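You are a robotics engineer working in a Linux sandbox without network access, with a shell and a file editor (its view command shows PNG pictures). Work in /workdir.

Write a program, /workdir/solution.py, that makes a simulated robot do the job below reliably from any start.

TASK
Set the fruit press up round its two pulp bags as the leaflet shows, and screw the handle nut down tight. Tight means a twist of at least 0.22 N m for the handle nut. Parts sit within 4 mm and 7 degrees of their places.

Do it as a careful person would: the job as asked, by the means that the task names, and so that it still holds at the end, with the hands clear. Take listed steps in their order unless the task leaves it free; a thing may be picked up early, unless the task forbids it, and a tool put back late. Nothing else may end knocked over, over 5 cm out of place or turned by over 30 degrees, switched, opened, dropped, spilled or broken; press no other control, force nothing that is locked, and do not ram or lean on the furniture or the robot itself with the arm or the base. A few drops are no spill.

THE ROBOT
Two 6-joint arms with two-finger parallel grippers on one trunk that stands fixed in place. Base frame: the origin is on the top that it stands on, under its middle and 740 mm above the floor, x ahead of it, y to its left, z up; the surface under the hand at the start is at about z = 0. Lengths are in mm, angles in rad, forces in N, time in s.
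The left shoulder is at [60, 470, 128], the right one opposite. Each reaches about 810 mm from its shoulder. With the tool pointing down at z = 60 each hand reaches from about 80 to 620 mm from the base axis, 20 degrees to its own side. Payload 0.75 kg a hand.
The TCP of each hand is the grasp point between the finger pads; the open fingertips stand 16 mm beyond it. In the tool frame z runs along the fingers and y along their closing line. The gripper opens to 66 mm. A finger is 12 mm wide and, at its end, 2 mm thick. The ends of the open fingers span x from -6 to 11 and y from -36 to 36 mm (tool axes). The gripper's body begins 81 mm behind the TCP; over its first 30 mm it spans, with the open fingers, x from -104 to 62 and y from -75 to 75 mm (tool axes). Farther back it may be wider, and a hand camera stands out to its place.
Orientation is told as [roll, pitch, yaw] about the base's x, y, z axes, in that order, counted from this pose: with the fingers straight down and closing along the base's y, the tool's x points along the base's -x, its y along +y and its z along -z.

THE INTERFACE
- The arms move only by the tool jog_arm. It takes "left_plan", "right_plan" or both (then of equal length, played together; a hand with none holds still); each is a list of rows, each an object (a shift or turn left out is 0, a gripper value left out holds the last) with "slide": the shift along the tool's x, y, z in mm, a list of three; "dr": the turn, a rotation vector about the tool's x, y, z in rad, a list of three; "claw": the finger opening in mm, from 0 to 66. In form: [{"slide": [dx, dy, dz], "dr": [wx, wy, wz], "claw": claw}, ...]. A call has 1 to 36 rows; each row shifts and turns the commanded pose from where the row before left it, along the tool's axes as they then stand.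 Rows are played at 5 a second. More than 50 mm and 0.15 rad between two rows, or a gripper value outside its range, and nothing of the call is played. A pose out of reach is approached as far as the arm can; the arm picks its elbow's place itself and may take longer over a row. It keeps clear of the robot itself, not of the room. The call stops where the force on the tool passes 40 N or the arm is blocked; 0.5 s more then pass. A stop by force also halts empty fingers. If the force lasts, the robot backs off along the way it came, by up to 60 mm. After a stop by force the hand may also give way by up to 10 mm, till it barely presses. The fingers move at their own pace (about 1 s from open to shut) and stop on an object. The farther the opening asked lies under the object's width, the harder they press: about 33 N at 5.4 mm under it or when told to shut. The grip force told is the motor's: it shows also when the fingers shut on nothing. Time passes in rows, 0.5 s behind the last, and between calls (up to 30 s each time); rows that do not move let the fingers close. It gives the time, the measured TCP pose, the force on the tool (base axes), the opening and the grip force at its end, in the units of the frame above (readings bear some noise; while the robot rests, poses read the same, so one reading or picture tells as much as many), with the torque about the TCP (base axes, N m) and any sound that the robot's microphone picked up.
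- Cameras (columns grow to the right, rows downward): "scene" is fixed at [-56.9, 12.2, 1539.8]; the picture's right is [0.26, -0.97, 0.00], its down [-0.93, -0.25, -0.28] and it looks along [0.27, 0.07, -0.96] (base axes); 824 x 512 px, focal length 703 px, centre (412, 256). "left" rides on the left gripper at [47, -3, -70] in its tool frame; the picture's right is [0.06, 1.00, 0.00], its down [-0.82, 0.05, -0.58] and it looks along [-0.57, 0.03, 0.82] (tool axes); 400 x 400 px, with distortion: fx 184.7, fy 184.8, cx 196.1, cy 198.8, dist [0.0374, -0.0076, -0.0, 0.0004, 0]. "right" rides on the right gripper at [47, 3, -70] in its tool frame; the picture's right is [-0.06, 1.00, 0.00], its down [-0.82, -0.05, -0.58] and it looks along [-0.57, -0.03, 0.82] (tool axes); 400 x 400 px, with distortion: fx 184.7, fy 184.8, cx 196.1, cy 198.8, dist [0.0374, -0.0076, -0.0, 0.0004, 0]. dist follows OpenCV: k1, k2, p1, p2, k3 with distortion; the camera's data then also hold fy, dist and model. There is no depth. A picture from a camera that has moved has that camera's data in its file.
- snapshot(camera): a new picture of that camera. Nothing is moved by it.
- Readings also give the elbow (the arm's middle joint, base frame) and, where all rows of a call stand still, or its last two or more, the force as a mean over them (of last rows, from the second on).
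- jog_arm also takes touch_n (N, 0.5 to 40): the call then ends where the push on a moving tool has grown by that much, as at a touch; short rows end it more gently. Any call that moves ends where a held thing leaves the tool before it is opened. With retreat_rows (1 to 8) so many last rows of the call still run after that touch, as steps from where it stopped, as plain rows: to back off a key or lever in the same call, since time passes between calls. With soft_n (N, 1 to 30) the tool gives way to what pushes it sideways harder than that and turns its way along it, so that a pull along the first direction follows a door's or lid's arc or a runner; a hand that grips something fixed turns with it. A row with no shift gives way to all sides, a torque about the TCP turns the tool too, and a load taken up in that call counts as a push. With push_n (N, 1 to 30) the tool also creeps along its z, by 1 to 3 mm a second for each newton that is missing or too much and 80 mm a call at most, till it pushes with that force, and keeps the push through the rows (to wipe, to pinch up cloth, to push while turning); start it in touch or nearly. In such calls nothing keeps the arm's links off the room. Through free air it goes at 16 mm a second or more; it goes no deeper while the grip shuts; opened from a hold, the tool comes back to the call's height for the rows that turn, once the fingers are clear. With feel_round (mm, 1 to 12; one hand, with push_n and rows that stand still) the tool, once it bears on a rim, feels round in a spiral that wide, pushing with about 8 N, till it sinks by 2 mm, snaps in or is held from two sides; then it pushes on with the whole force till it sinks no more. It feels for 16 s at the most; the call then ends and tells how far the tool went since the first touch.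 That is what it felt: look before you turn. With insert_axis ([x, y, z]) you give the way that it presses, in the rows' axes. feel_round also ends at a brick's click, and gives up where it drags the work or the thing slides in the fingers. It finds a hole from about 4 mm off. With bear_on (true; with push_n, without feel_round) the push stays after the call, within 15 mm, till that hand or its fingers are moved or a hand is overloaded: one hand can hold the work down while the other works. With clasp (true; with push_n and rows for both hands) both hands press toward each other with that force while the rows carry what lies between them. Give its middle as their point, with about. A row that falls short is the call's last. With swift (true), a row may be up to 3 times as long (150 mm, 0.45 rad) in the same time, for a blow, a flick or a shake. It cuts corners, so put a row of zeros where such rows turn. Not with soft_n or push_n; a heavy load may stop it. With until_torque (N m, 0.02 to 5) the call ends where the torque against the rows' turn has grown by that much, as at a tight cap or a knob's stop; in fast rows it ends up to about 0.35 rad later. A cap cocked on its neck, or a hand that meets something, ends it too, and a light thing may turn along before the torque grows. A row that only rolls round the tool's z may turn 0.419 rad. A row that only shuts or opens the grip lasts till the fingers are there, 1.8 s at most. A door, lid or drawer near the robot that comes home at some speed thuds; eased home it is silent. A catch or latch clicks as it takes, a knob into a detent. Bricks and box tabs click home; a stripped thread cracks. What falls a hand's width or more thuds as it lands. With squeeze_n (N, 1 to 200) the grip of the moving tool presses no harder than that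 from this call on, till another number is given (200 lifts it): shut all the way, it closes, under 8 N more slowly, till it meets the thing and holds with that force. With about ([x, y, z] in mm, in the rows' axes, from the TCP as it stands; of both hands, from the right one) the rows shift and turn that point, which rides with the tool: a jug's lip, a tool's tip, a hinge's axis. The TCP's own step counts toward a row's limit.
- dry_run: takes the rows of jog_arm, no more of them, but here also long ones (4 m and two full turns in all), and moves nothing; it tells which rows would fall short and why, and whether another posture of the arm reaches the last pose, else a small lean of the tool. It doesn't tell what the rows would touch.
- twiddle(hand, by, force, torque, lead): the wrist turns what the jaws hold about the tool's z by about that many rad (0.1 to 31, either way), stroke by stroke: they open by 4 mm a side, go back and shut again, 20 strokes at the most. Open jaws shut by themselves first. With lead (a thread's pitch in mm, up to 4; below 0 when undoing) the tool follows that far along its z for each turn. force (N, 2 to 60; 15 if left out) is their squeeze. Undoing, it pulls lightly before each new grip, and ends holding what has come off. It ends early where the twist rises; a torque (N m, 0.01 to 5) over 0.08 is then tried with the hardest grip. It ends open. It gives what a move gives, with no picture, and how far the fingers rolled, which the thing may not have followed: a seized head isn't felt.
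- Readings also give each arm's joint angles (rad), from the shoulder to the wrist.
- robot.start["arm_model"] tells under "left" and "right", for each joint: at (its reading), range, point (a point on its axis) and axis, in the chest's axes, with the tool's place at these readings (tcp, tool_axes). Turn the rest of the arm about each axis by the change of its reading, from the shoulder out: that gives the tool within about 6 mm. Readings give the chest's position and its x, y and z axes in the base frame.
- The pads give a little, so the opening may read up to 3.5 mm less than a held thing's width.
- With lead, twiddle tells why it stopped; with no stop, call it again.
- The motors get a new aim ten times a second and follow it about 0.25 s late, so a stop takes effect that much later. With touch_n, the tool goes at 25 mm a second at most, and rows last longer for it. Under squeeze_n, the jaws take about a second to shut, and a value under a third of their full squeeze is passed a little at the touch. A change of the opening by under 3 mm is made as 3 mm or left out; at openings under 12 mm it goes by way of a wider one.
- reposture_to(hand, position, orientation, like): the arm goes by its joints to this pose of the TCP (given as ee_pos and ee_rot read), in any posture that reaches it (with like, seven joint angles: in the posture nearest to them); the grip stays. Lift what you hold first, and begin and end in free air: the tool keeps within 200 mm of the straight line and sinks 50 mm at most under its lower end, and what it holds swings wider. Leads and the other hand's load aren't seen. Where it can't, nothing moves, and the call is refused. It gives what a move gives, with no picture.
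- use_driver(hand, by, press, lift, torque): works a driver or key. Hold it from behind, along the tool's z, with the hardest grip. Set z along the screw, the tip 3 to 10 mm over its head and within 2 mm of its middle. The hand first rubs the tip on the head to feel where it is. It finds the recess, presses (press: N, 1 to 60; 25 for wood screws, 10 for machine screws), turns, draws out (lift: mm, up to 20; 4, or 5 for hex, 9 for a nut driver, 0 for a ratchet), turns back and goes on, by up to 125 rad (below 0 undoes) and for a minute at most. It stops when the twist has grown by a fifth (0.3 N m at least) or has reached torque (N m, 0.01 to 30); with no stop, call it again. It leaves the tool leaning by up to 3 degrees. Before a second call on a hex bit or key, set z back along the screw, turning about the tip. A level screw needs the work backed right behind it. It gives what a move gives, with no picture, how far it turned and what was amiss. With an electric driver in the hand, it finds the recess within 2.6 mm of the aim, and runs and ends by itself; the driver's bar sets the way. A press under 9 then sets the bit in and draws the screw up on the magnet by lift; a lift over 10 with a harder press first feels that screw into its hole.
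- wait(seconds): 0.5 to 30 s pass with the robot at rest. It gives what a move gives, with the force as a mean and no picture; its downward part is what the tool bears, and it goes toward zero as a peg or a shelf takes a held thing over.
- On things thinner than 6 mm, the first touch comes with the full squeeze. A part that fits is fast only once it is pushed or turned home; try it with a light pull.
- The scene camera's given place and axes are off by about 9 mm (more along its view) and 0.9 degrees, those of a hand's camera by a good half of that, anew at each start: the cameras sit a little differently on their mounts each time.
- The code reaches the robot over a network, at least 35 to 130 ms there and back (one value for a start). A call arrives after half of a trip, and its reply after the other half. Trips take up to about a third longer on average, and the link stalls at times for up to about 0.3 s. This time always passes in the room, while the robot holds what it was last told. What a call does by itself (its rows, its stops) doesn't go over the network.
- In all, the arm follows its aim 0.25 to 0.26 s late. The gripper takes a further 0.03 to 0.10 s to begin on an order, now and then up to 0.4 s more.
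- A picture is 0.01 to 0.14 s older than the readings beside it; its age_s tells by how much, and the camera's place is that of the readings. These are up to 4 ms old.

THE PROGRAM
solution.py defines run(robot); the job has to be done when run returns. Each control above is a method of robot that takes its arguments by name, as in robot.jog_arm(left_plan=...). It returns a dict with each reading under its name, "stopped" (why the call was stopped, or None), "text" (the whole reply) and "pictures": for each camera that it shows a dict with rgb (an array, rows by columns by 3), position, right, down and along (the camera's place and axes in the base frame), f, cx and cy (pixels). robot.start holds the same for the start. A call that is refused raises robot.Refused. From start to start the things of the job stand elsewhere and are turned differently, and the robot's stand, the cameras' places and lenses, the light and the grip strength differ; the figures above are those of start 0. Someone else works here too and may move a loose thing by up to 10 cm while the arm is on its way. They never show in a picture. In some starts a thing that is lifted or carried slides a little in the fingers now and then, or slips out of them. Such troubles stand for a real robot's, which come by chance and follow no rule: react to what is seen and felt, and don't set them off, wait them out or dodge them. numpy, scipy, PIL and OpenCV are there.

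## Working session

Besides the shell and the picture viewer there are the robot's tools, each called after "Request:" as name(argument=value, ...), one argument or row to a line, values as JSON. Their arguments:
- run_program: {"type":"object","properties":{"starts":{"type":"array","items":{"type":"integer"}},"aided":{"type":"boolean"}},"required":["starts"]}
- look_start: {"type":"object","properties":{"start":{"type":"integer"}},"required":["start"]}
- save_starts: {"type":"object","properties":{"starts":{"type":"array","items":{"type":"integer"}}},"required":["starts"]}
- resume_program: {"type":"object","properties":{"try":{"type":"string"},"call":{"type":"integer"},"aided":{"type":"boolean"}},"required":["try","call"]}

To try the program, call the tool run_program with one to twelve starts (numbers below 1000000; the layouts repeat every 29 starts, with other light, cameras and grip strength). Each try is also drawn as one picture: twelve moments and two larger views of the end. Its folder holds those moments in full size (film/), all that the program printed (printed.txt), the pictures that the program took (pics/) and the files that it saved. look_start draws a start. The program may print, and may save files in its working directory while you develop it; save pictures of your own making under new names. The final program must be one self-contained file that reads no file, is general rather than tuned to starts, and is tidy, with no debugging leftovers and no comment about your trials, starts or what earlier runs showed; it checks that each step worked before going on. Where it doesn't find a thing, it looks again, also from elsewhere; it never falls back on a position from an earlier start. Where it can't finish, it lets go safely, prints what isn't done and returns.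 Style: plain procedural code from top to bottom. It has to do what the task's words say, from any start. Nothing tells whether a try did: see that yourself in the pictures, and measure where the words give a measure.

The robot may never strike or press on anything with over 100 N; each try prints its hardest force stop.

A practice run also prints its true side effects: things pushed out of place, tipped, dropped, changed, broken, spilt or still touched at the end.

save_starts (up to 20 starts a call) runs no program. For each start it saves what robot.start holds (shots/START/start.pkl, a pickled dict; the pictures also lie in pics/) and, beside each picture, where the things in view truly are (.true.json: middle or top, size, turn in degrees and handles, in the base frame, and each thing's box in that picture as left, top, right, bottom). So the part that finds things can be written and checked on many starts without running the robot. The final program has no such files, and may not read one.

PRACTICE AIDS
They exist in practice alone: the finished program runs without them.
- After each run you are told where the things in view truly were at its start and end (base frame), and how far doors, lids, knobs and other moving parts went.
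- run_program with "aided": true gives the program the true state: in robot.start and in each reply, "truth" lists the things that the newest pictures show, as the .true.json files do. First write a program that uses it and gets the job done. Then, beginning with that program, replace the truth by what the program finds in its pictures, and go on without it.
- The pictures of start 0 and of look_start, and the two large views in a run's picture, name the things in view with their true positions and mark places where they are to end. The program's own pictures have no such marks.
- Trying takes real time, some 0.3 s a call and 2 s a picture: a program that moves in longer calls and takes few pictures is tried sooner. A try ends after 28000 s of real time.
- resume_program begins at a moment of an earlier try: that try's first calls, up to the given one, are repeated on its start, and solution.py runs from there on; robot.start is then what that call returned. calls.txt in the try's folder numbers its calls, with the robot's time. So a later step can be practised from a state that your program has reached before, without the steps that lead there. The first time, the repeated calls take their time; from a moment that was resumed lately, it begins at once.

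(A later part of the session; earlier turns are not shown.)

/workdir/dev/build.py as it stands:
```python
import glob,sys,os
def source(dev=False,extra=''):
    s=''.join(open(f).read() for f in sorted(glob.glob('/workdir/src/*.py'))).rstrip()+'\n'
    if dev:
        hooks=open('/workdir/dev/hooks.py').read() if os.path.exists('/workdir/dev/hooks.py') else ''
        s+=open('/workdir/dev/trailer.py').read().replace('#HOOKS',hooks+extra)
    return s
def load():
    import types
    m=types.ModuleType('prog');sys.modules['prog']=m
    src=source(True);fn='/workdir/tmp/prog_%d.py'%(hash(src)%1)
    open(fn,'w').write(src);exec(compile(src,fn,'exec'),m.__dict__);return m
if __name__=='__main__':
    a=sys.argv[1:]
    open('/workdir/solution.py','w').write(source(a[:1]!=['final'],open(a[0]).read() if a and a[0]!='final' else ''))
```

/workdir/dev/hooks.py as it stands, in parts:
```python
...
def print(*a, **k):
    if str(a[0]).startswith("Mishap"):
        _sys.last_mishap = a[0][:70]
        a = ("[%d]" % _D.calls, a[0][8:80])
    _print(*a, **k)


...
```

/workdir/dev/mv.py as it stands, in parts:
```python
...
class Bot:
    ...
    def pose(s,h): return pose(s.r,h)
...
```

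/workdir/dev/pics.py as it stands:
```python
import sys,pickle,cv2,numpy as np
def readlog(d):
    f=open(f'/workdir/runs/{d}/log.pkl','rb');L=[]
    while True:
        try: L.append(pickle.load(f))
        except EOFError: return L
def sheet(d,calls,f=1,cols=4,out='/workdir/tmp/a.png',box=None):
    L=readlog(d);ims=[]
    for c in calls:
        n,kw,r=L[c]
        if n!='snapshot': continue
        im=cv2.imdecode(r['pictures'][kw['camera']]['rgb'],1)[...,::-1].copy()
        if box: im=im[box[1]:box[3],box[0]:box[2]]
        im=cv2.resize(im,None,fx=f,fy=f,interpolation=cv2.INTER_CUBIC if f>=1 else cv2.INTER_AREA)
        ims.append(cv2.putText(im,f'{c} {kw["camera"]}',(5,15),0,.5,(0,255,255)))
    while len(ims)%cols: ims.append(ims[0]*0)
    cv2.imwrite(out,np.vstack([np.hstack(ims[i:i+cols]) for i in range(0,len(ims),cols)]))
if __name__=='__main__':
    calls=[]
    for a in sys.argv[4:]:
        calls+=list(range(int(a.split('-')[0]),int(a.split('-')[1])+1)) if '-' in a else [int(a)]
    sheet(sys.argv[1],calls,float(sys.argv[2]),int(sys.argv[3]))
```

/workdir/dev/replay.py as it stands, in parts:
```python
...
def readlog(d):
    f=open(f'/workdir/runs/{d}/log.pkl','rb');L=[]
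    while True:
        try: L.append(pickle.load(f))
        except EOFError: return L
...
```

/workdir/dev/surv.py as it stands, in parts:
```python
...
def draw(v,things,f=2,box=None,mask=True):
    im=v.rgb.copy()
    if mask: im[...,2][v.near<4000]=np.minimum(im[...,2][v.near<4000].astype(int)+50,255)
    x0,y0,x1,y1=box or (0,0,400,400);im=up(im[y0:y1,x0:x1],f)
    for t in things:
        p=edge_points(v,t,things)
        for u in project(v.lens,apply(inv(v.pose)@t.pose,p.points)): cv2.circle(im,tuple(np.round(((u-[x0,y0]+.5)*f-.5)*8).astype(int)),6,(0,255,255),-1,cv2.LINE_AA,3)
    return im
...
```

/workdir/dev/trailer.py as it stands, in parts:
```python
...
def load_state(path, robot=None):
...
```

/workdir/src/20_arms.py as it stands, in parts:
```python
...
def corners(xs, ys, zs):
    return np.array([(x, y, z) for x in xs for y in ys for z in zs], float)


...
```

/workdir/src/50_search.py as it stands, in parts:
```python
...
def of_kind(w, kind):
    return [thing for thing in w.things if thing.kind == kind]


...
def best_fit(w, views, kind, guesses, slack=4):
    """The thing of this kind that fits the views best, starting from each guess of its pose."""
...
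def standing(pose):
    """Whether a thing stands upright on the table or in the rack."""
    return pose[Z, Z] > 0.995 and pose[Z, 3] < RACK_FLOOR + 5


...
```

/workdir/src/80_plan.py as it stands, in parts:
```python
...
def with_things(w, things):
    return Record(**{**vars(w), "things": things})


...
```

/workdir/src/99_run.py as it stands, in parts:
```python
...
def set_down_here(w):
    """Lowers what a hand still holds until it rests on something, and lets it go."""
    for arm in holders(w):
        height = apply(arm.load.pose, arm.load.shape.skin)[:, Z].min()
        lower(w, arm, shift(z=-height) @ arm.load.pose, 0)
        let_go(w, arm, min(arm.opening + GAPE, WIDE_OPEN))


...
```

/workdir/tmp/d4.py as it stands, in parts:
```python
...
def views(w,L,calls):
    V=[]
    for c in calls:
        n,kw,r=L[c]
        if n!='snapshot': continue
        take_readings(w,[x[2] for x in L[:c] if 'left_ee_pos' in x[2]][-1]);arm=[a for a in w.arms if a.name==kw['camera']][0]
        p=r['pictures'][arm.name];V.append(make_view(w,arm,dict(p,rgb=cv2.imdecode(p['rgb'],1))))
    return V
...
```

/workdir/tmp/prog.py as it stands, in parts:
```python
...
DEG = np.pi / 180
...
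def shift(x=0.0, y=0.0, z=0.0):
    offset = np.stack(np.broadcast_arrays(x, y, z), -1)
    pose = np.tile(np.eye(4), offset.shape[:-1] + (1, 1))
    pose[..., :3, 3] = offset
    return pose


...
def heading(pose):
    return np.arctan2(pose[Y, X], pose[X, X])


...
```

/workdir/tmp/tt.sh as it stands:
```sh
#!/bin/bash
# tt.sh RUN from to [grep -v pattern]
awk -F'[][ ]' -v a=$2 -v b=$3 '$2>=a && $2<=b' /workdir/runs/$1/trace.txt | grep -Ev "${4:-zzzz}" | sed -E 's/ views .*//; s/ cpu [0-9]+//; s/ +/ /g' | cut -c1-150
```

View /workdir/runs/026_start99/film.png

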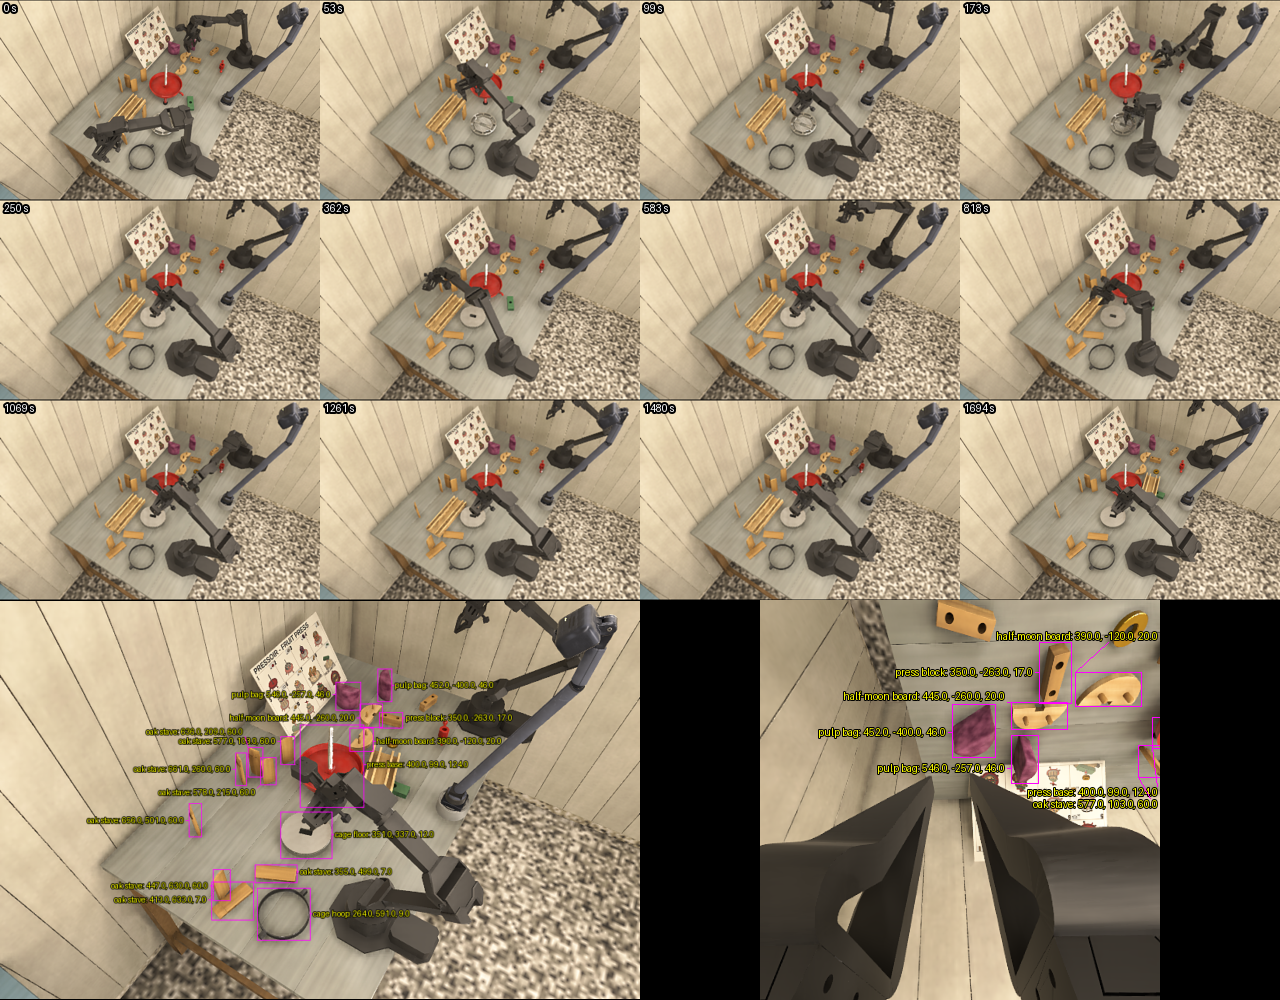

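```bash
cd /workdir
cat src/85_survey.py src/55_fallen.py
```

```text
# ---------------------------------------------------------------- getting to know the table

# Tool poses of the left arm for the survey: x, y, z, azimuth, tilt, roll; the right one mirrors them.
SURVEY = [(250, 250, 340, -45, 40, 150), (470, 220, 340, -60, 45, 130), (620, 300, 340, -40, 55, 180),
          (600, 410, 340, 0, 50, 160), (430, 410, 340, 20, 25, 110), (240, 130, 340, -90, 45, 90),
          (300, 410, 340, -30, 0, 0), (330, 200, 330, -70, 55, 0), (330, 400, 340, -100, 40, -60),
          (250, 330, 340, -20, 20, -100), (400, 330, 340, 0, 45, -140)]


def make_world(robot):
    w = Record(robot=robot, things=[], arms=[], fixtures=fixtures(), tray=None, move=None,
               attempt=None, last_spot=None, surveys=0,
               shapes={kind: entry.make() for kind, entry in KINDS.items()})
    w.grips = {kind: usual_grips(kind, w.shapes[kind]) for kind in GRIPS}
    for name, sense in (("left", -1), ("right", 1)):
        picture, stand = robot.start["pictures"][name], shift(60, -470.0 * sense, 128)
        arm = Record(name=name, sense=sense, stand=stand, offsets=np.zeros(6), errors=np.zeros(18),
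                     lead=np.zeros(6), load=None, failures=[], white=np.array([128, 120, 108.0]))
        arm.lens = Record(fx=picture["f"], fy=picture["fy"], cx=picture["cx"], cy=picture["cy"],
                          k1=picture["dist"][0], k2=picture["dist"][1])
        arm.told = Record(sense=sense, stand=stand, offsets=np.zeros(6),
                          mount=inv(tool_reading(robot.start, arm)) @ camera_pose(picture))
        arm.mount = mount_from_fingers(arm, picture["rgb"], robot.start[name + "_grip_width"])
        w.arms.append(arm)
    take_readings(w, robot.start)
    return w


def swing(w, arm, goal):
    """Moves the joints straight to the goal; for use high above the table."""
    drive(w, arm, np.linspace(arm.joints, goal, 30)[1:], 44)
    return True


def rise_from_start(w):
    for arm in w.arms:
        outward = unit((arm.tool - arm.stand)[:3, 3] * (1, 1, 0))
        lean = step_pose(np.r_[0, 0, 0, np.cross(outward, (0, 0, 25 * DEG)) @ arm.tool[:3, :3]])
        glide(w, arm, shift(z=max(0, 335 - arm.tool[Z, 3])) @ arm.tool @ lean, 25)
    swing(w, w.arms[1], PARKED)


def survey(w, move):
    """Pictures of the whole table from both hands, each time from somewhat other sides."""
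    swerve, w.surveys = (0, 20, -20, 10, -10)[w.surveys % 5], w.surveys + 1
    views = []
    for arm in w.arms:
        move(w, other_arm(w, arm), PARKED)
        room, side = room_round(w, arm), -arm.sense
        for x, y, z, azimuth, tilt, roll in SURVEY:
            tool = shift(x, side * y, z) @ leaning(*np.array([
                side * (azimuth + swerve), tilt, side * roll]) * DEG)
            goal = np.clip(solve_joints(arm, tool), JOINT_LOW + 0.06, JOINT_HIGH - 0.06)
            if (move is swing or clearance(room, arm, goal, arm.opening) > 20) and move(w, arm, goal):
                views.append(look(w, arm))
    return views


def look_round(w, points, lowest, scene, count=7):
    """Pictures of these points from several sides, by the hands that can come near them."""
    views, target = [], points.mean(0)
    arms = sorted(w.arms, key=lambda arm: -norm(arm.stand[:3, 3] - target))
    for arm, wanted in zip(arms, (count // 2, count)):
        other = other_arm(w, arm)
        for attempt in range(wanted - len(views)):
            vantage = plan_view(w, arm, posed(other, PARKED, WIDE_OPEN), make_room(w), scene, points,
                                [view.pose[:3, 3] for view in views], lowest)
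            if vantage is not None and go(w, other, PARKED, WIDE_OPEN) and go(w, arm, vantage, WIDE_OPEN):
                views.append(look(w, arm))
    return views


def top_layer(w):
    """The parts in the press that nothing rests on yet."""
    for kind in list(STEPS)[::-1]:
        layer = [thing for thing in of_kind(w, kind) if thing.placed]
        if layer:
            return [] if kind == "nut" else layer
    return []


def follow_press(w, views):
    """Moves the press in the scene if the views show it pushed aside; tells whether they do."""
    base = of_kind(w, "base")[0]
    guesses = shift(*corners((0, -12, 12), (0, -12, 12), [0]).T) @ base.pose
    found = best_fit(with_things(w, [thing for thing in w.things if thing is not base]),
                     views, "base", guesses)
    if found.merit < LEAST_MERIT or misfit(found.pose, base.pose, circle(100, 50)) < 3.5:
        return False
    push = found.pose @ inv(base.pose)
    w.tray = push @ w.tray
    for thing in w.things:
        if thing is base or thing.placed:
            thing.pose = push @ thing.pose
    return True


def recheck(w, views, thing):
    """Fits a loose thing afresh if the views show its place, and forgets it if it is not there."""
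    seen = filling(views, thing, w.things)[1]
    if seen > 0.8 and standing(thing.pose):
        forget(w, thing)
        found = best_fit(w, views, thing.kind, [thing.pose])
        if found.merit > LEAST_MERIT:
            thing.sure = thing.sure and found.merit > 0.6 * thing.merit
            thing.pose, thing.merit = found.pose, found.merit
            w.things.append(thing)
    elif seen > 0.8:
        thing.sure = False


def recheck_placed(w, views, thing):
    """Casts doubt on a part in the press if the views show that it has been knocked out of place."""
    share, seen = filling(views, thing, w.things)
    trial = make_thing(w, thing.kind, thing.pose, spread(3, 3, 1.5, 2, 2, 6))
    adjust(views, [trial], [trial if item is thing else item for item in w.things], (7, 4, 2), None, False)
    if seen > 0.8 and (share < 0.55 or (trial.support > 0.3 and not sits_in(trial, thing.pose, 1.3))):
        thing.placed = thing.sure = False


def look_closely(w, thing):
    """Looks at a doubtful thing from several sides and finds it afresh; tells whether it is there."""
    scene = [item for item in w.things if item is not thing]
    views = look_round(w, some_points(thing.shape, thing.pose), 60, scene)
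    forget(w, thing)
    found = seek(w, views, thing.kind, [middle_of(thing)], thing.shape.radius + 50, [thing.pose])
    if not found or found.merit < LEAST_MERIT:
        return False
    found.regrips = thing.regrips
    w.things.append(found)
    if found.kind == next_kind(w):
        found.placed = any(sits_in(found, seat, 0.8) for place in free_places(w, found.kind) for seat in place)
    return True


def search(w, views, spots, reach_out):
    """Seeks the missing parts in these views, and looks closely at all that is doubtful."""
    ruled_out = []
    for _ in range(3):
        for kind in (kind for kind in missing(w) if kind in STEPS):
            hints = [fit.pose for fit in standing_fits(w, views, colour_volume(w, views, [kind]), kind)]
            while kind in missing(w):
                found = seek(w, views, kind, spots, reach_out, hints, ruled_out)
                if not found:
                    break
                found.sure = False
                w.things.append(found)
        mistaken = [middle_of(thing) for thing in loose_things(w)
                    if not thing.sure and not look_closely(w, thing)]
        if not mistaken:
            return
        ruled_out += mistaken


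def find_again(w, spot):
    """Looks round the spot of a mishap, and then over the whole table if a thing is still missing."""
    if spot is not None:
        views = look_round(w, points_round(spot), 165, w.things)
        at_press = norm(w.tray[:2, 3] - spot[:2]) < 200
        if at_press:
            follow_press(w, views)
        for thing in loose_things(w):
            if norm((middle_of(thing) - spot)[:2]) < 260:
                recheck(w, views, thing)
        search(w, views, [spot], 220)
        for thing in top_layer(w) if at_press else []:
            recheck_placed(w, views, thing)
        if not all(thing.sure for thing in w.things):
            search(w, views, [spot], 220)
    for thing in loose_things(w):
        if not thing.sure:
            look_closely(w, thing)
    if missing(w):
        views = survey(w, go)
        for thing in loose_things(w):
            recheck(w, views, thing)
        discover(w, views, [kind for kind in missing(w) if kind not in STEPS])
        search(w, views, corners((110, 350, 590), range(-500, 501, 250), [0]), 170)


# ---------------------------------------------------------------- finding things that have fallen

def evidence(w, views, colour, spot, reach_out):
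    """For each cell round a spot, how strongly the views speak for an unknown thing of this colour."""
    axes = [at + np.arange(-reach_out, reach_out, CELL) for at in spot[:2]] + [np.arange(-CELL, 275, CELL)]
    cells = np.stack(np.meshgrid(*axes, indexing="ij"), -1).astype(np.float32)
    votes, voices = np.zeros((2,) + cells.shape[:3], np.float32)
    for view in views:
        depth = depth_of(view, w.things)
        alike = depth_of(view, [thing for thing in w.things if thing.shape.colour == colour])
        match = likeness([colour], view.rgb.astype(np.float32), view.white)[0].astype(np.float32)
        match = np.maximum(match, cv2.dilate(match, np.ones((3, 3))) - 0.3)
        marked = texture(view) * (1 - cv2.dilate(view.known_edges, np.ones((5, 5))))
        news = np.where(alike < np.minimum(depth + 5, NOTHING), 0.1 + 0.6 * marked, 1)
        if colour == "grey":
            news *= np.maximum(marked, cv2.dilate(depth, np.ones((7, 7))) < NOTHING)
        gain = (match * news - 1.5 * (1 - match)).astype(np.float32)
        for rows in np.array_split(np.arange(len(cells)), len(cells) // 20):
            points = apply(inv(view.pose).astype(np.float32), cells[rows].reshape(len(rows), -1, 3))
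            pixels, clear = in_sight(view, points)
            weight = (clear * (points[..., Z] < sample(depth, pixels) + 8)
                      * np.clip((800 - points[..., Z]) / 400, 0, 1)).reshape(votes[rows].shape)
            votes[rows] += weight * sample(gain, pixels).reshape(weight.shape)
            voices[rows] += weight
    volume = Record(values=np.pad((votes / (voices + 1.5))[1:-1, 1:-1, 1:-1], 1, constant_values=-2),
                    origin=cells[0, 0, 0])
    known = np.vstack([w.fixtures] + [apply(thing.pose, thing.shape.skin) for thing in w.things])
    np.minimum.at(volume.values, cell_index(volume, known), -0.3)
    return volume


def cell_index(volume, points):
    index = ((points - volume.origin) / CELL + 0.5).astype(int)
    return tuple(np.moveaxis(np.clip(index, 0, np.array(volume.values.shape) - 1), -1, 0))


def likely_poses(volume, shape, count):
    """Poses of any kind in which the shape fills the volume's best cells, by a random climb."""
    if volume.values.max() < 0.1:
        return []
    random, size = np.random.default_rng(0), 12000
    points = random.choice(shape.skin, 90) - shape.middle
    odds = np.clip(volume.values.ravel().astype(float), 1e-3, None) ** 5
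    seeds = np.unravel_index(random.choice(len(odds), size, p=odds / odds.sum()), volume.values.shape)
    poses = shift(*(volume.origin + CELL * np.transpose(seeds)).T)
    poses[:, :3, :3] = Rotation.from_quat(random.normal(size=(size, 4))).as_matrix()
    poses = poses @ shift(*-random.choice(points, size).T)
    scores = volume.values[cell_index(volume, apply(poses, points))].mean(1)
    for keep, rounds, step in ((3000, 8, 9), (1000, 20, 6), (400, 40, 3), (200, 40, 1.5)):
        best = np.argsort(-scores)[:keep]
        poses, scores = poses[best], scores[best]
        for _ in range(rounds):
            nudge = random.normal(size=(keep, 6)) * step * (random.random((keep, 6)) < 0.45)
            trials = shift(*nudge.T[:3])
            trials[:, :3, :3] = Rotation.from_rotvec(nudge[:, 3:] * 2 / shape.radius).as_matrix()
            trials = poses @ trials
            gains = volume.values[cell_index(volume, apply(trials, points))].mean(1)
            poses[gains > scores], scores = trials[gains > scores], np.maximum(gains, scores)
    chosen, skin = [], cKDTree(shape.skin - shape.middle)
    for pose in poses[np.argsort(-scores)][:(scores > 0.05).sum()]:
        if all(skin.query(apply(inv(other) @ pose, points))[0].max() > 9 for other in chosen):
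            chosen.append(pose)
        if len(chosen) == count:
            break
    return [pose @ shift(*-shape.middle) for pose in chosen]


def mark_known_edges(w, view):
    """Notes where in the picture the edges of the known things run."""
    view.known_edges = np.zeros(view.near.shape, np.uint8)
    for thing in w.things:
        points = apply(inv(view.pose) @ thing.pose, edge_points(view, thing, w.things).points)
        for column, row in np.round(project(view.lens, points)).astype(int).tolist():
            cv2.circle(view.known_edges, (column, row), 2, 1, -1)


def free_fit(w, views, kind, pose):
    """The thing fitted from this pose on, free to tilt and rise, and weighed by what it newly explains."""
    thing = make_thing(w, kind, pose)
    views = views_of(views, some_points(thing.shape, pose), 8)
    for spans in ((6, 4), (3, 2)):
        thing.doubt = twists(shift(*thing.shape.middle)) @ spread(3, 3, 3, 5, 5, 5)
        fit = adjust(views, [thing], w.things + [thing], spans, free_views=False)
    fresh = np.zeros(1)
    for pair in fit.pairs:
        pixels = project(pair.view.lens, apply(inv(pair.view.pose) @ thing.pose, pair.points))
        fresh = np.r_[fresh, pair.support[sample(pair.view.known_edges, pixels[None])[0] == 0]]
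    thing.support, thing.points_seen = fresh.mean(), len(fresh)
    thing.merit = merit_of(w, views, thing)
    thing.weight = thing.merit ** 2 * np.sqrt(len(fresh))
    return thing


def has_sunk(w, nut):
    """Whether the nut has slid down the spindle unturned, as it does only when it is upside down."""
    return on_spindle(w, nut) and middle_of(nut)[Z] - w.tray[Z, 3] < STEPS["nut"].offset[Z] + 10


def come_to_rest(w, views, thing):
    """The fitted thing, set on the table if it seems to lie there, and upright if it may be."""
    shape, pose = thing.shape, thing.pose
    if pose[Z, Z] < 0 and thing.kind in REVERSIBLE:
        pose = pose @ flips(shape)[1]
    if thing.kind == "nut" and pose[Z, Z] > 0 and has_sunk(w, thing):
        pose = pose @ flips(shape)[1]
    feet = corners(*np.c_[shape.low, shape.high][:2], [0])
    if pose[Z, Z] > 0.99 and abs(apply(pose, feet) - apply(grounded(w, pose), feet)).max() < 4:
        return best_fit(w, views, thing.kind, [grounded(w, pose)], 2)
    lowest = apply(pose, shape.skin)[:, Z].min()
    thing.pose = shift(z=-lowest) @ pose if lowest < 2.5 else pose
    return thing


def laid_flat(shape, pose):
    """The pose turned by quarters in all ways about its middle, and set on the table."""
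    turns = np.tile(np.eye(4), (24, 1, 1))
    turns[:, :3, :3] = Rotation.create_group("O").as_matrix()
    poses = pose @ shift(*shape.middle) @ turns @ shift(*-shape.middle)
    return shift(z=-apply(poses, shape.skin)[..., Z].min(1)) @ poses


def plausible(w, thing):
    """Whether a fit is over the table and rests on it or on a known thing."""
    skin, (x, y, _) = apply(thing.pose, thing.shape.skin), middle_of(thing)
    known = cKDTree(np.vstack([apply(item.pose, item.shape.skin) for item in w.things]))
    lowest = skin[:, Z].min()
    return (x > -30 and abs(y) < SIDE_WALLS and lowest > -8
            and (lowest < 5 or known.query(skin[::3], distance_upper_bound=6)[0].min() < 6))


def seek(w, views, kind, spots, reach_out, hints=(), ruled_out=()):
    """The best fit round the spots for one more thing of this kind, whichever way it lies, or None."""
    shape, poses = w.shapes[kind], list(hints)
    for view in views:
        mark_known_edges(w, view)
    for spot in spots:
        volume = evidence(w, views_of(views, points_round(spot), 9), shape.colour, spot, reach_out)
        poses += likely_poses(volume, shape, 8)
    fits = sorted((free_fit(w, views, kind, pose) for pose in poses), key=lambda fit: -fit.weight)
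    poses = [pose for fit in fits[:3] for pose in fit.pose @ flips(shape)[1:]]
    if fits and fits[0].merit < 0.6:
        poses += list(laid_flat(shape, fits[0].pose))
    fits += [free_fit(w, views, kind, pose) for pose in poses]
    for fit in sorted(fits, key=lambda fit: -fit.weight):
        if fit.merit > LEAST_MERIT / 2 and plausible(w, fit) and all(
                norm(middle_of(fit) - place) > 30 for place in ruled_out):
            return come_to_rest(w, views, fit)
    return None
```

```bash
cd /workdir && grep -n "LEAST_MERIT =" -A0 src/*.py; sed -n '/^def merit_of/,/^def [a-z_]*(.*$/p' src/50_search.py | head -30; sed -n '/^def filling/,/^$/p' src/*.py; sed -n '/^def rack_shape/,/^$/p' src/30_parts.py; grep -h -E "SEEK" runs/02[0-6]_start*/trace.txt | grep -v " None" | awk '{k=$4; m=$10; print k, int(m*10)/10}' | sort | uniq -c | awk '{printf "%s %s:%s  ", $2,$3,$1} END{print ""}'; cat dev/replay.py | head -40
```

```text
src/50_search.py:5:LEAST_MERIT = 0.27
def merit_of(w, views, thing):
    """How well a fitted thing agrees with the views in edges and colour, from 0 to 1."""
    return thing.support * filling(views, thing, w.things)[0] * min(1, thing.points_seen / 150)


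def overlaps(thing, others):
def filling(views, thing, scene):
    """The share of the thing's visible skin that has its colour, and how much of it is visible."""
    skin = some_points(thing.shape, thing.pose, 150)
    others, matches = [item for item in scene if item is not thing], [np.zeros(0)]
    for view in views:
        points = apply(inv(view.pose), skin)
        pixels, clear = in_sight(view, points)
        clear[clear] = ~hidden(view, points[clear], others)
        rgb = sample(view.rgb, pixels + circle(1, 0, 4)[:, None, :2])[:, clear].astype(np.float32)
        matches.append(likeness([thing.shape.colour], rgb, view.white)[0].max(0))
    matches = np.concatenate(matches)
    return matches.sum() / (len(matches) + 1), len(matches) / len(skin)

def rack_shape():
    return make_shape("wood", [box(50, 144.9, 0, RACK_FLOOR)] + [
        box(4.2, 145, 0, 28.3, (x, 0)) for x in (-46.2, -22.2, 22.2, 46.2)], spacing=4)

bag 0.5:3  bag 0.6:3  bag 0.7:6  block 0.5:5  block 0.6:4  block 0.7:3  board 0.2:4  board 0.3:4  board 0.4:6  board 0.5:5  board 0.6:4  board 0.7:4  floor 0.1:13  floor 0.2:46  floor 0.3:8  floor 0.4:8  floor 0.5:8  floor 0.8:1  hoop 0.2:2  hoop 0.3:15  hoop 0.4:12  hoop 0.5:4  nut 0.4:1  nut 0.5:2  nut 0.6:2  plate 0.6:1  stave 0.1:1  stave 0.3:11  stave 0.4:20  stave 0.5:12  stave 0.6:13  stave 0.7:8  stave 0.8:3  washer 0.4:1  washer 0.5:2  washer 0.6:1  
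"""Replays a logged try through that try's own solution.py from a saved state."""
import pickle,glob,sys,types,cv2,re,numpy as np
class End(Exception): pass
def module(d):
    m=types.ModuleType('old');sys.modules['old']=m
    exec(compile(open(f'/workdir/runs/{d}/solution.py').read(),'old','exec'),m.__dict__);m.tr=m.say=lambda *a:None;return m
def readlog(d):
    f=open(f'/workdir/runs/{d}/log.pkl','rb');L=[]
    while True:
        try: L.append(pickle.load(f))
        except EOFError: return L
class Replay:
    Refused=End
    def __init__(s,L,c): s.L,s.c=L,c
    def __getattr__(s,name):
        def call(**kw):
            s.c+=1
            if s.c>=len(s.L) or s.L[s.c][0]!=name: raise End(s.c)
            r=dict(s.L[s.c][2]);r['pictures']={k:dict(p,rgb=cv2.imdecode(p['rgb'],1)) for k,p in r['pictures'].items()};return r
        return call
def states(d,pat):
    return [(f,int(re.search(r'_c(\d+)',f)[1])) for f in sorted(glob.glob(f'/workdir/runs/{d}/state_{pat}_c*.pkl'))]
```

```bash
cd /workdir && cat tmp/d4.py | head -30; ls runs/026_start99/*.pkl | xargs -n1 basename | tr '\n' ' '; sed -n '/^def overlaps/,/^$/p;/^def best_fit/,/^$/p;/^def forget/,/^$/p;/^def missing/,/^$/p' src/*.py; grep -n "def draw" -A14 dev/*.py tmp/*.py | head -30
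```

```text
import sys;sys.path.insert(0,'dev')
from replay import *
import build
m=build.load();globals().update({k:v for k,v in vars(m).items() if k[0]!='_' and k not in('print','End','states')})
m.tr=m.say=lambda *a:None
from surv import draw
def views(w,L,calls):
    V=[]
    for c in calls:
        n,kw,r=L[c]
        if n!='snapshot': continue
        take_readings(w,[x[2] for x in L[:c] if 'left_ee_pos' in x[2]][-1]);arm=[a for a in w.arms if a.name==kw['camera']][0]
        p=r['pictures'][arm.name];V.append(make_view(w,arm,dict(p,rgb=cv2.imdecode(p['rgb'],1))))
    return V
if __name__=='__main__':
    L=readlog('023_start68');w=load_state('runs/022_start68/state_17_board_c485.pkl')
    V=views(w,L,range(1,11));fit_to_press(w,V,[],6);print([round(v.support,2) for v in V])
    for t in of_kind(w,'stave'):
        a=round(heading(inv(w.tray)@t.pose)/DEG/45)*45%360;seat=w.tray@turn(Z,a*DEG)@shift(66.5,0,7.2)
        print(a,m._d(seat,t.pose))
        if a==270:
          for base in (t.pose,seat):
            for lean in (0,2.5,4,5,6,7):
              tr=make_thing(w,'stave',base@turn(Y,-lean*DEG),spread(.4,.6,.4,.6,1.2,1))
              adjust(V,[tr],[tr if i is t else i for i in w.things],(3,2),None,False)
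              print('   ',lean,m._d(seat,tr.pose),'%.2f'%tr.support,tr.points_seen)
    ims=[draw(v,w.things,2,(50,0,350,300)) for v in V]
    cv2.imwrite('tmp/a.png',np.vstack([np.hstack(ims[:2]),np.hstack(ims[2:])])[...,::-1])
log.pkl state_01_floor_c53.pkl state_02_floor_c234.pkl state_03_floor_c295.pkl state_04_floor_c368.pkl state_05_floor_c444.pkl state_06_floor_c517.pkl state_07_floor_c530.pkl state_close_c106.pkl state_close_c120.pkl state_close_c183.pkl state_close_c200.pkl state_close_c219.pkl state_close_c250.pkl state_close_c264.pkl state_close_c281.pkl state_close_c320.pkl state_close_c336.pkl state_close_c354.pkl state_close_c397.pkl state_close_c412.pkl state_close_c430.pkl state_close_c467.pkl state_close_c484.pkl state_close_c503.pkl state_close_c78.pkl state_close_c88.pkl state_rec_c236.pkl state_rec_c304.pkl state_rec_c381.pkl state_rec_c450.pkl state_rec_c53.pkl state_rec_c536.pkl state_rec_c552.pkl state_rec_c555.pkl state_rec_c569.pkl state_rec_c61.pkl def forget(w, thing):
    w.things = [item for item in w.things if item is not thing]

def overlaps(thing, others):
    """Whether the thing would share its room with another."""
    skin = apply(thing.pose, thing.shape.skin[::5])
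    for other in others:
        local = apply(inv(other.pose), skin)
        inside = ((local > other.shape.low - 4) & (local < other.shape.high + 4)).all(1).mean()
        if inside > (0.15 if other.kind == thing.kind else 0.45):
            return True
    return False

def best_fit(w, views, kind, guesses, slack=4):
    """The thing of this kind that fits the views best, starting from each guess of its pose."""
    views = views_of(views, some_points(w.shapes[kind], guesses[0]), 9)
    trials = [make_thing(w, kind, pose, resting_doubt(pose, slack, 12)) for pose in guesses]
    for spans, keep in (((slack + 3, 4), 3), ((3, 2), 1)):
        for trial in trials:
            adjust(views, [trial], w.things + [trial], spans, free_views=False)
        trials = sorted(trials, key=lambda trial: -trial.support)[:keep]
    trials[0].merit = merit_of(w, views, trials[0])
    return trials[0]

def missing(w):
    return [kind for kind, entry in KINDS.items() if len(of_kind(w, kind)) < entry.count]

dev/surv.py:20:def draw(v,things,f=2,box=None,mask=True):
dev/surv.py-21-    im=v.rgb.copy()
dev/surv.py-22-    if mask: im[...,2][v.near<4000]=np.minimum(im[...,2][v.near<4000].astype(int)+50,255)
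dev/surv.py-23-    x0,y0,x1,y1=box or (0,0,400,400);im=up(im[y0:y1,x0:x1],f)
dev/surv.py-24-    for t in things:
dev/surv.py-25-        p=edge_points(v,t,things)
dev/surv.py-26-        for u in project(v.lens,apply(inv(v.pose)@t.pose,p.points)): cv2.circle(im,tuple(np.round(((u-[x0,y0]+.5)*f-.5)*8).astype(int)),6,(0,255,255),-1,cv2.LINE_AA,3)
dev/surv.py-27-    return im
dev/surv.py-28-KIND={'press base':('base',90),'cage floor':('floor',90),'oak stave':('stave',90),'cage hoop':('hoop',90),'pulp bag':('bag',90),'half-moon board':('board',90),'press block':('block',90)}
dev/surv.py-29-def true_things(w,s,doubt=None):
dev/surv.py-30-    T=[]
dev/surv.py-31-    for t in truth(s):
dev/surv.py-32-        if t['name'] not in KIND: continue
dev/surv.py-33-        k,d=KIND[t['name']]
dev/surv.py-34-        pose=shift(t['centre'][0],t['centre'][1],max(0,t['foot_top_z'][0]))@turn(Z,(t['yaw']+d)*DEG)
```

```bash
cd /workdir && cat > tmp/e1.py <<'E'
import sys;sys.path.insert(0,'tmp')
from d4 import *
L=readlog('026_start99');w=load_state('runs/026_start99/state_02_floor_c234.pkl')
V=views(w,L,range(184,201))
rack=of_kind(w,'rack')[0];print(rack.pose[:3,3].round(),heading(rack.pose)/DEG,rack.merit)
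W=with_things(w,[t for t in w.things if t is not rack and not (t.kind=='stave' and not standing(t.pose))])
f=best_fit(W,V,'rack',list(shift(*corners((0,-12,12),(0,-12,12),[0]).T)@rack.pose));print(f.pose[:3,3].round(),heading(f.pose)/DEG,f.merit)
ims=[draw(v,w.things,1.3) for v in V[:6]]
cv2.imwrite('tmp/a.png',np.vstack([np.hstack(ims[:3]),np.hstack(ims[3:6])])[...,::-1])
E
timeout 300 python tmp/e1.py
```

```text
[507. 406.   0.] 0.4512147079446195 0.6683722418240247
[512. 407.   0.] -0.2574113418175208 0.5835843389672727
```

View /workdir/tmp/a.png

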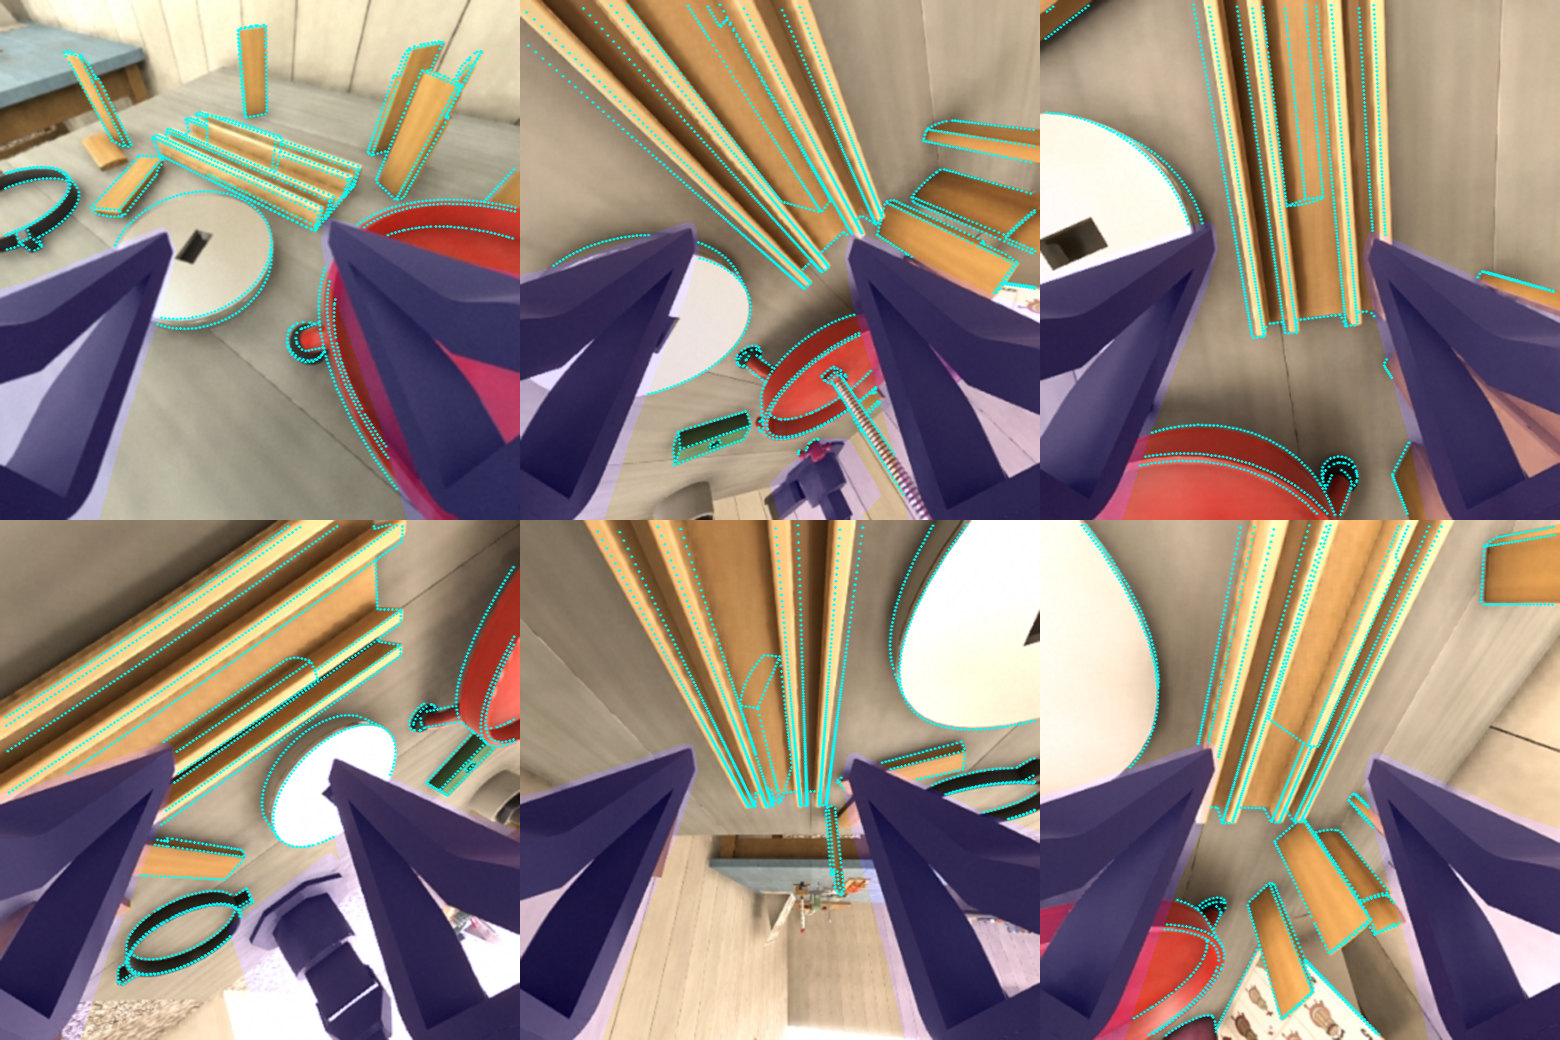

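```bash
cd /workdir
grep -E "RECHECK|SEEK|MOVE|RECOVER|CHECK|lower|LEAN|lean" runs/026_start114/trace.txt | awk -F'[][ ]' '$2>=415 && $2<=1230' | cut -c1-170 | head -70
```

```text
[422 745] lower True (0.9 0.6 0.5 | 0.6 -0.3 -0.0)
[426 748] CHECK (2.6 -1.5 -0.7 | -0.8 -0.8 -0.3) sup 0.61 n 212 views 0.66/1123(-0.1 -0.9 0.1 | -0.1 0.0 0.0) 0.66/1051(0.8 0.7 1.0 | -0.0 -0.2 -0.1)
[426 748] ==== MOVE 15 hoop left press usual tilt 20/20 w 23 from [240. 597.   9.] to [400.  99. 151.] lift [ 0.  0. 38.] cpu 65
[447 786] lower True (1.1 0.3 -0.4 | -0.3 -0.4 0.2)
[451 789] CHECK (0.2 -0.1 0.3 | 0.4 -0.1 -0.1) sup 0.62 n 540 views 0.61/1310(-1.5 0.1 -1.1 | 0.1 0.2 0.3) 0.55/1396(-1.3 1.4 1.0 | 0.3 0.2 -0.2)
[461 817] CHECK views 0.62/1313(0.8 -0.3 1.6 | -0.2 -0.2 -0.0) 0.63/1061(0.3 0.2 1.3 | -0.1 -0.2 0.2) 0.53/1345(0.4 -0.4 0.2 | -0.1 0.0 0.1) 0.56/1280(-2.0 -0.1 0.6 | 0.3
[461 817] LEAN 0 r 60.8 sup 0.74
[461 817] LEAN 135 r 56.0 sup 0.66
[461 817] LEAN 45 r 60.9 sup 0.64
[461 817] LEAN 90 r 47.1 sup 0.69
[461 817] LEAN 225 r 59.9 sup 0.77
[461 817] LEAN 315 r 59.9 sup 0.67
[461 817] LEAN 180 r 59.0 sup 0.66
[461 817] LEAN 270 r 60.1 sup 0.77
[479 863] CHECK views 0.36/1266(0.2 0.4 0.8 | -0.0 -0.1 0.0) 0.44/1075(0.1 -0.4 1.4 | -0.2 -0.3 0.2) 0.40/1345(0.3 -0.3 -1.0 | -0.0 0.1 0.0) 0.39/1279(-2.1 -0.2 -0.5 | -0
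[479 863] LEAN 0 r 56.2 sup 0.69
[479 863] LEAN 135 r 60.0 sup 0.59
[479 863] LEAN 45 r 60.9 sup 0.64
[479 863] LEAN 90 r 60.9 sup 0.64
[479 863] LEAN 225 r 57.0 sup 0.78
[479 863] LEAN 315 r 54.0 sup 0.67
[479 863] LEAN 180 r 59.2 sup 0.61
[479 863] LEAN 270 r 53.4 sup 0.69
[505 931] CHECK views 0.25/1257(0.2 0.4 0.7 | -0.1 -0.0 -0.1) 0.25/1062(0.1 -1.0 0.6 | -0.5 -0.2 0.0) 0.26/1365(0.1 1.5 -1.3 | 0.2 0.1 -0.1) 0.24/1274(-0.7 -0.1 0.1 | 0.0
[505 931] LEAN 0 r 45.1 sup 0.56
[505 931] LEAN 135 r 45.1 sup 0.51
[505 931] LEAN 45 r 45.0 sup 0.61
[505 931] LEAN 90 r 48.0 sup 0.31
[505 931] LEAN 225 r 58.7 sup 0.60
[505 931] LEAN 315 r 47.2 sup 0.54
[505 931] LEAN 180 r 46.3 sup 0.31
[505 931] LEAN 270 r 53.7 sup 0.62
[568 1060] ==== MOVE 16 board left press usual tilt 40/40 w 10 from [ 409. -159.   20.] to [429.  99. 148.] lift [ 0.  0. 38.] cpu 76
[618 1129] lower False (-9.0 1.2 29.3 | -0.9 -1.0 0.7)
[625 1135] RECOVER [433.48 124.58 216.08] Mishap: the left arm was stopped in row 1 (left hand): the force on th
[627 1136] ==== MOVE 16 board left hand held tilt 57/38 w 11 from [458.  95. 228.] to [ 286. -104.  118.] lift [ 0.  0. 38.] cpu 84
[632 1146] RECOVER [ 354.1  -146.48  199.01] Mishap: a board is no longer as it was.
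[633 1146] ==== MOVE 16 board left table held tilt 38/40 w 11 from [302. -92. 125.] to [130. 225.   0.] lift [ 0.  0. 38.] cpu 85
[646 1164] lower True (-0.9 -0.7 1.5 | -0.2 -0.1 0.1)
[674 1236] CHECK views 0.51/191(0.5 0.5 0.5 | -0.0 -0.1 -0.1) 0.16/91(-1.1 -1.8 -1.8 | -1.2 0.1 0.4) 0.61/258(0.3 1.9 -1.9 | 0.1 -0.1 -0.0) 0.52/197(-0.4 1.4 0.9 | 0.4 -0
[674 1236] LEAN 0 r 45.2 sup 0.61
[674 1236] LEAN 135 r 51.7 sup 0.51
[674 1236] LEAN 45 r 46.8 sup 0.56
[674 1236] LEAN 90 r 47.2 sup 0.45
[674 1236] LEAN 225 r 50.4 sup 0.59
[674 1236] LEAN 315 r 49.3 sup 0.13
[674 1236] LEAN 180 r 44.6 sup 0.50
[674 1236] LEAN 270 r 46.5 sup 0.59
[754 1416] CHECK views 0.49/188(0.0 0.3 0.2 | -0.0 -0.1 0.0) 0.16/92(0.3 -1.6 -1.3 | -1.0 -0.2 0.3) 0.50/193(-0.3 0.2 -0.5 | 0.2 -0.3 0.2) 0.73/243(0.2 3.2 -1.5 | 0.3 0.0
[754 1416] LEAN 0 r 44.5 sup 0.64
[754 1416] LEAN 135 r 51.1 sup 0.66
[754 1416] LEAN 45 r 45.3 sup 0.64
[754 1416] LEAN 90 r 48.4 sup 0.35
[754 1416] LEAN 225 r 51.6 sup 0.62
[754 1416] LEAN 315 r 48.2 sup 0.13
[754 1416] LEAN 180 r 45.5 sup 0.54
[754 1416] LEAN 270 r 47.8 sup 0.63
[832 1597] CHECK views 0.48/187(1.0 0.5 0.7 | -0.1 -0.2 -0.0) 0.13/89(-0.7 -1.3 -0.3 | -0.6 0.1 0.1) 0.70/254(0.6 2.0 -2.0 | 0.2 0.1 -0.0) 0.53/199(-0.2 0.5 0.2 | 0.3 -0.
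[832 1597] LEAN 0 r 45.6 sup 0.39
[832 1597] LEAN 135 r 47.9 sup 0.35
[832 1597] LEAN 45 r 48.1 sup 0.42
[832 1597] LEAN 90 r 46.2 sup 0.36
[832 1597] LEAN 225 r 50.6 sup 0.33
[832 1597] LEAN 315 r 48.5 sup 0.19
[832 1597] LEAN 180 r 46.4 sup 0.36
[832 1597] LEAN 270 r 54.2 sup 0.30
[891 1728] ==== MOVE 17 board left press usual tilt 20/20 w 10 from [130. 228.  20.] to [370.  99. 148.] lift [ 0.  0. 38.] cpu 100
[913 1773] lower False (-7.5 -1.1 20.2 | 0.2 0.2 -0.3)
[926 1793] lower False (-7.5 -1.0 19.3 | 0.3 0.8 -0.7)
[937 1814] lower False (-7.5 -0.7 20.2 | 0.2 0.7 -0.4)
```

```bash
cd /workdir && python dev/pics.py 026_start114 1.0 4 448-461 559-570; python -c "
from PIL import Image; print(Image.open('/workdir/tmp/a.png').size)"
```

```text
(1600, 800)
```

View /workdir/tmp/a.png

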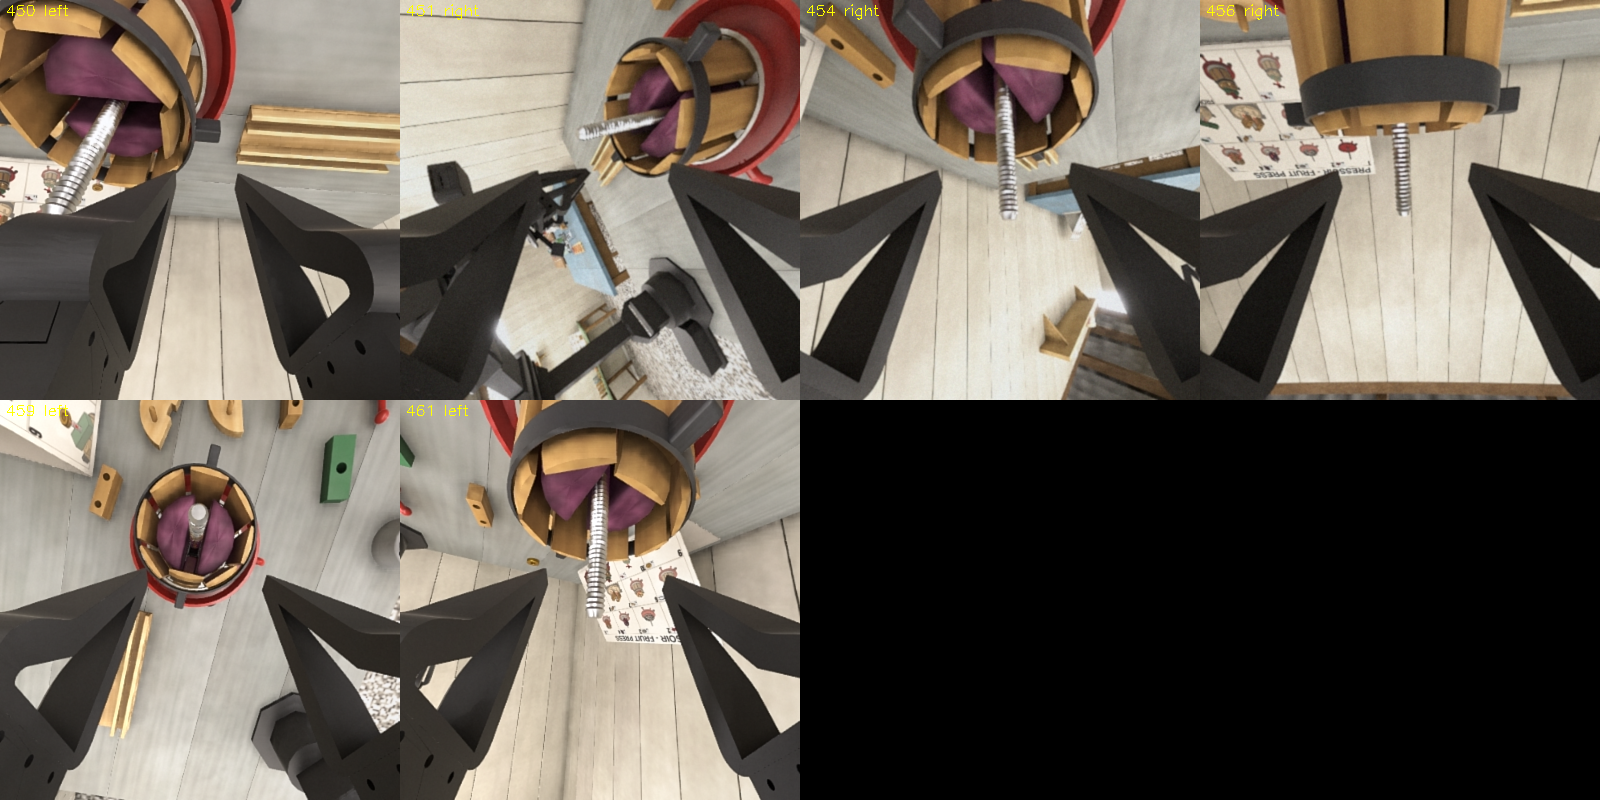

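```bash
cd /workdir && python dev/pics.py 026_start114 1.0 4 469-479 496-505 660-674; tmp/tt.sh 026_start114 461 470 "route" | grep -v LEAN | cut -c1-150; tmp/tt.sh 026_start114 480 496 "route" | grep -v LEAN | cut -c1-150
```

```text
[461 817] CHECK
[461 817] travel True right err 2.8
[462 820] fingers left 0 -> 0.0
[463 824] travel True left err 2.4
[464 826] glide 39 err [ 1.3 -0. 0.8] F [-1. 2.8 -0.8] Tz 0.08
[464 826] settle 1 calls 1.6
[465 828] glide 28 err [-0.3 -0.7 1. ] F [ 0.4 -0.8 1.6] Tz 0.06
[466 830] glide 16 err [-0.5 -1.1 1.7] F [ 0.7 -3.9 1.8] Tz 0.08
[467 831] glide 14 err [-0.2 2.5 -2.4] F [-1.5 3.4 0.3] Tz -0.05
[468 832] glide 30 err [ 0.3 0.2 -0.7] F [-0.6 -0.2 -0.7] Tz -0.05
[469 834] glide 42 err [-0.5 -1.3 -0.2] F [ 1.9 -2.7 -0.4] Tz -0.03
[470 838] travel True left err 4.1
[480 866] fingers left 0 -> 0.0
[481 872] travel True left err 3.3
[482 876] glide 40 err [-1. 0.5 0.6] F [ 2.1 -5.2 0.4] Tz 0.03
[482 876] settle 1 calls 0.9
[483 878] glide 28 err [0.2 0.1 1.3] F [ 0.2 -0.7 3.9] Tz 0.07
[484 879] glide 10 err [2.1 1.8 1.1] F [-4.6 7.1 2.2] Tz -0.13
[485 881] glide 10 err [ 0.8 -0.2 1. ] F [ 3.1 -3.7 3. ] Tz 0.02
[486 882] glide 26 err [-2.3 -2.2 -4.1] F [-0.8 -0.2 -2. ] Tz -0.05
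[487 885] glide 45 err [ 0.5 0.6 -0.6] F [-2.3 5.9 -2. ] Tz -0.06
[487 885] travel True right err 2.5
[488 886] fingers left 0 -> 0.0
[489 888] travel True left err 3.2
[490 891] glide 43 err [ 0.1 0.3 -0.8] F [ 2.4 -3.1 0.5] Tz 0.03
[490 891] settle 1 calls 0.3
[491 892] glide 27 err [0.8 0.4 0.1] F [ 0.5 -0.4 1.8] Tz -0.01
[492 894] glide 10 err [2.3 2.6 0.4] F [-1.2 4.2 0.6] Tz -0.04
[493 895] glide 7 err [-0.1 -2.7 0.4] F [ 2.7 -3.4 1.7] Tz 0.05
[494 896] glide 27 err [-3.1 -0. -1.9] F [ 0.9 -0.1 -0.9] Tz -0.04
[495 898] glide 43 err [-0.7 -0.9 -0.7] F [-1.9 4. -0.7] Tz -0.05
[496 906] travel True left err 2.7
```

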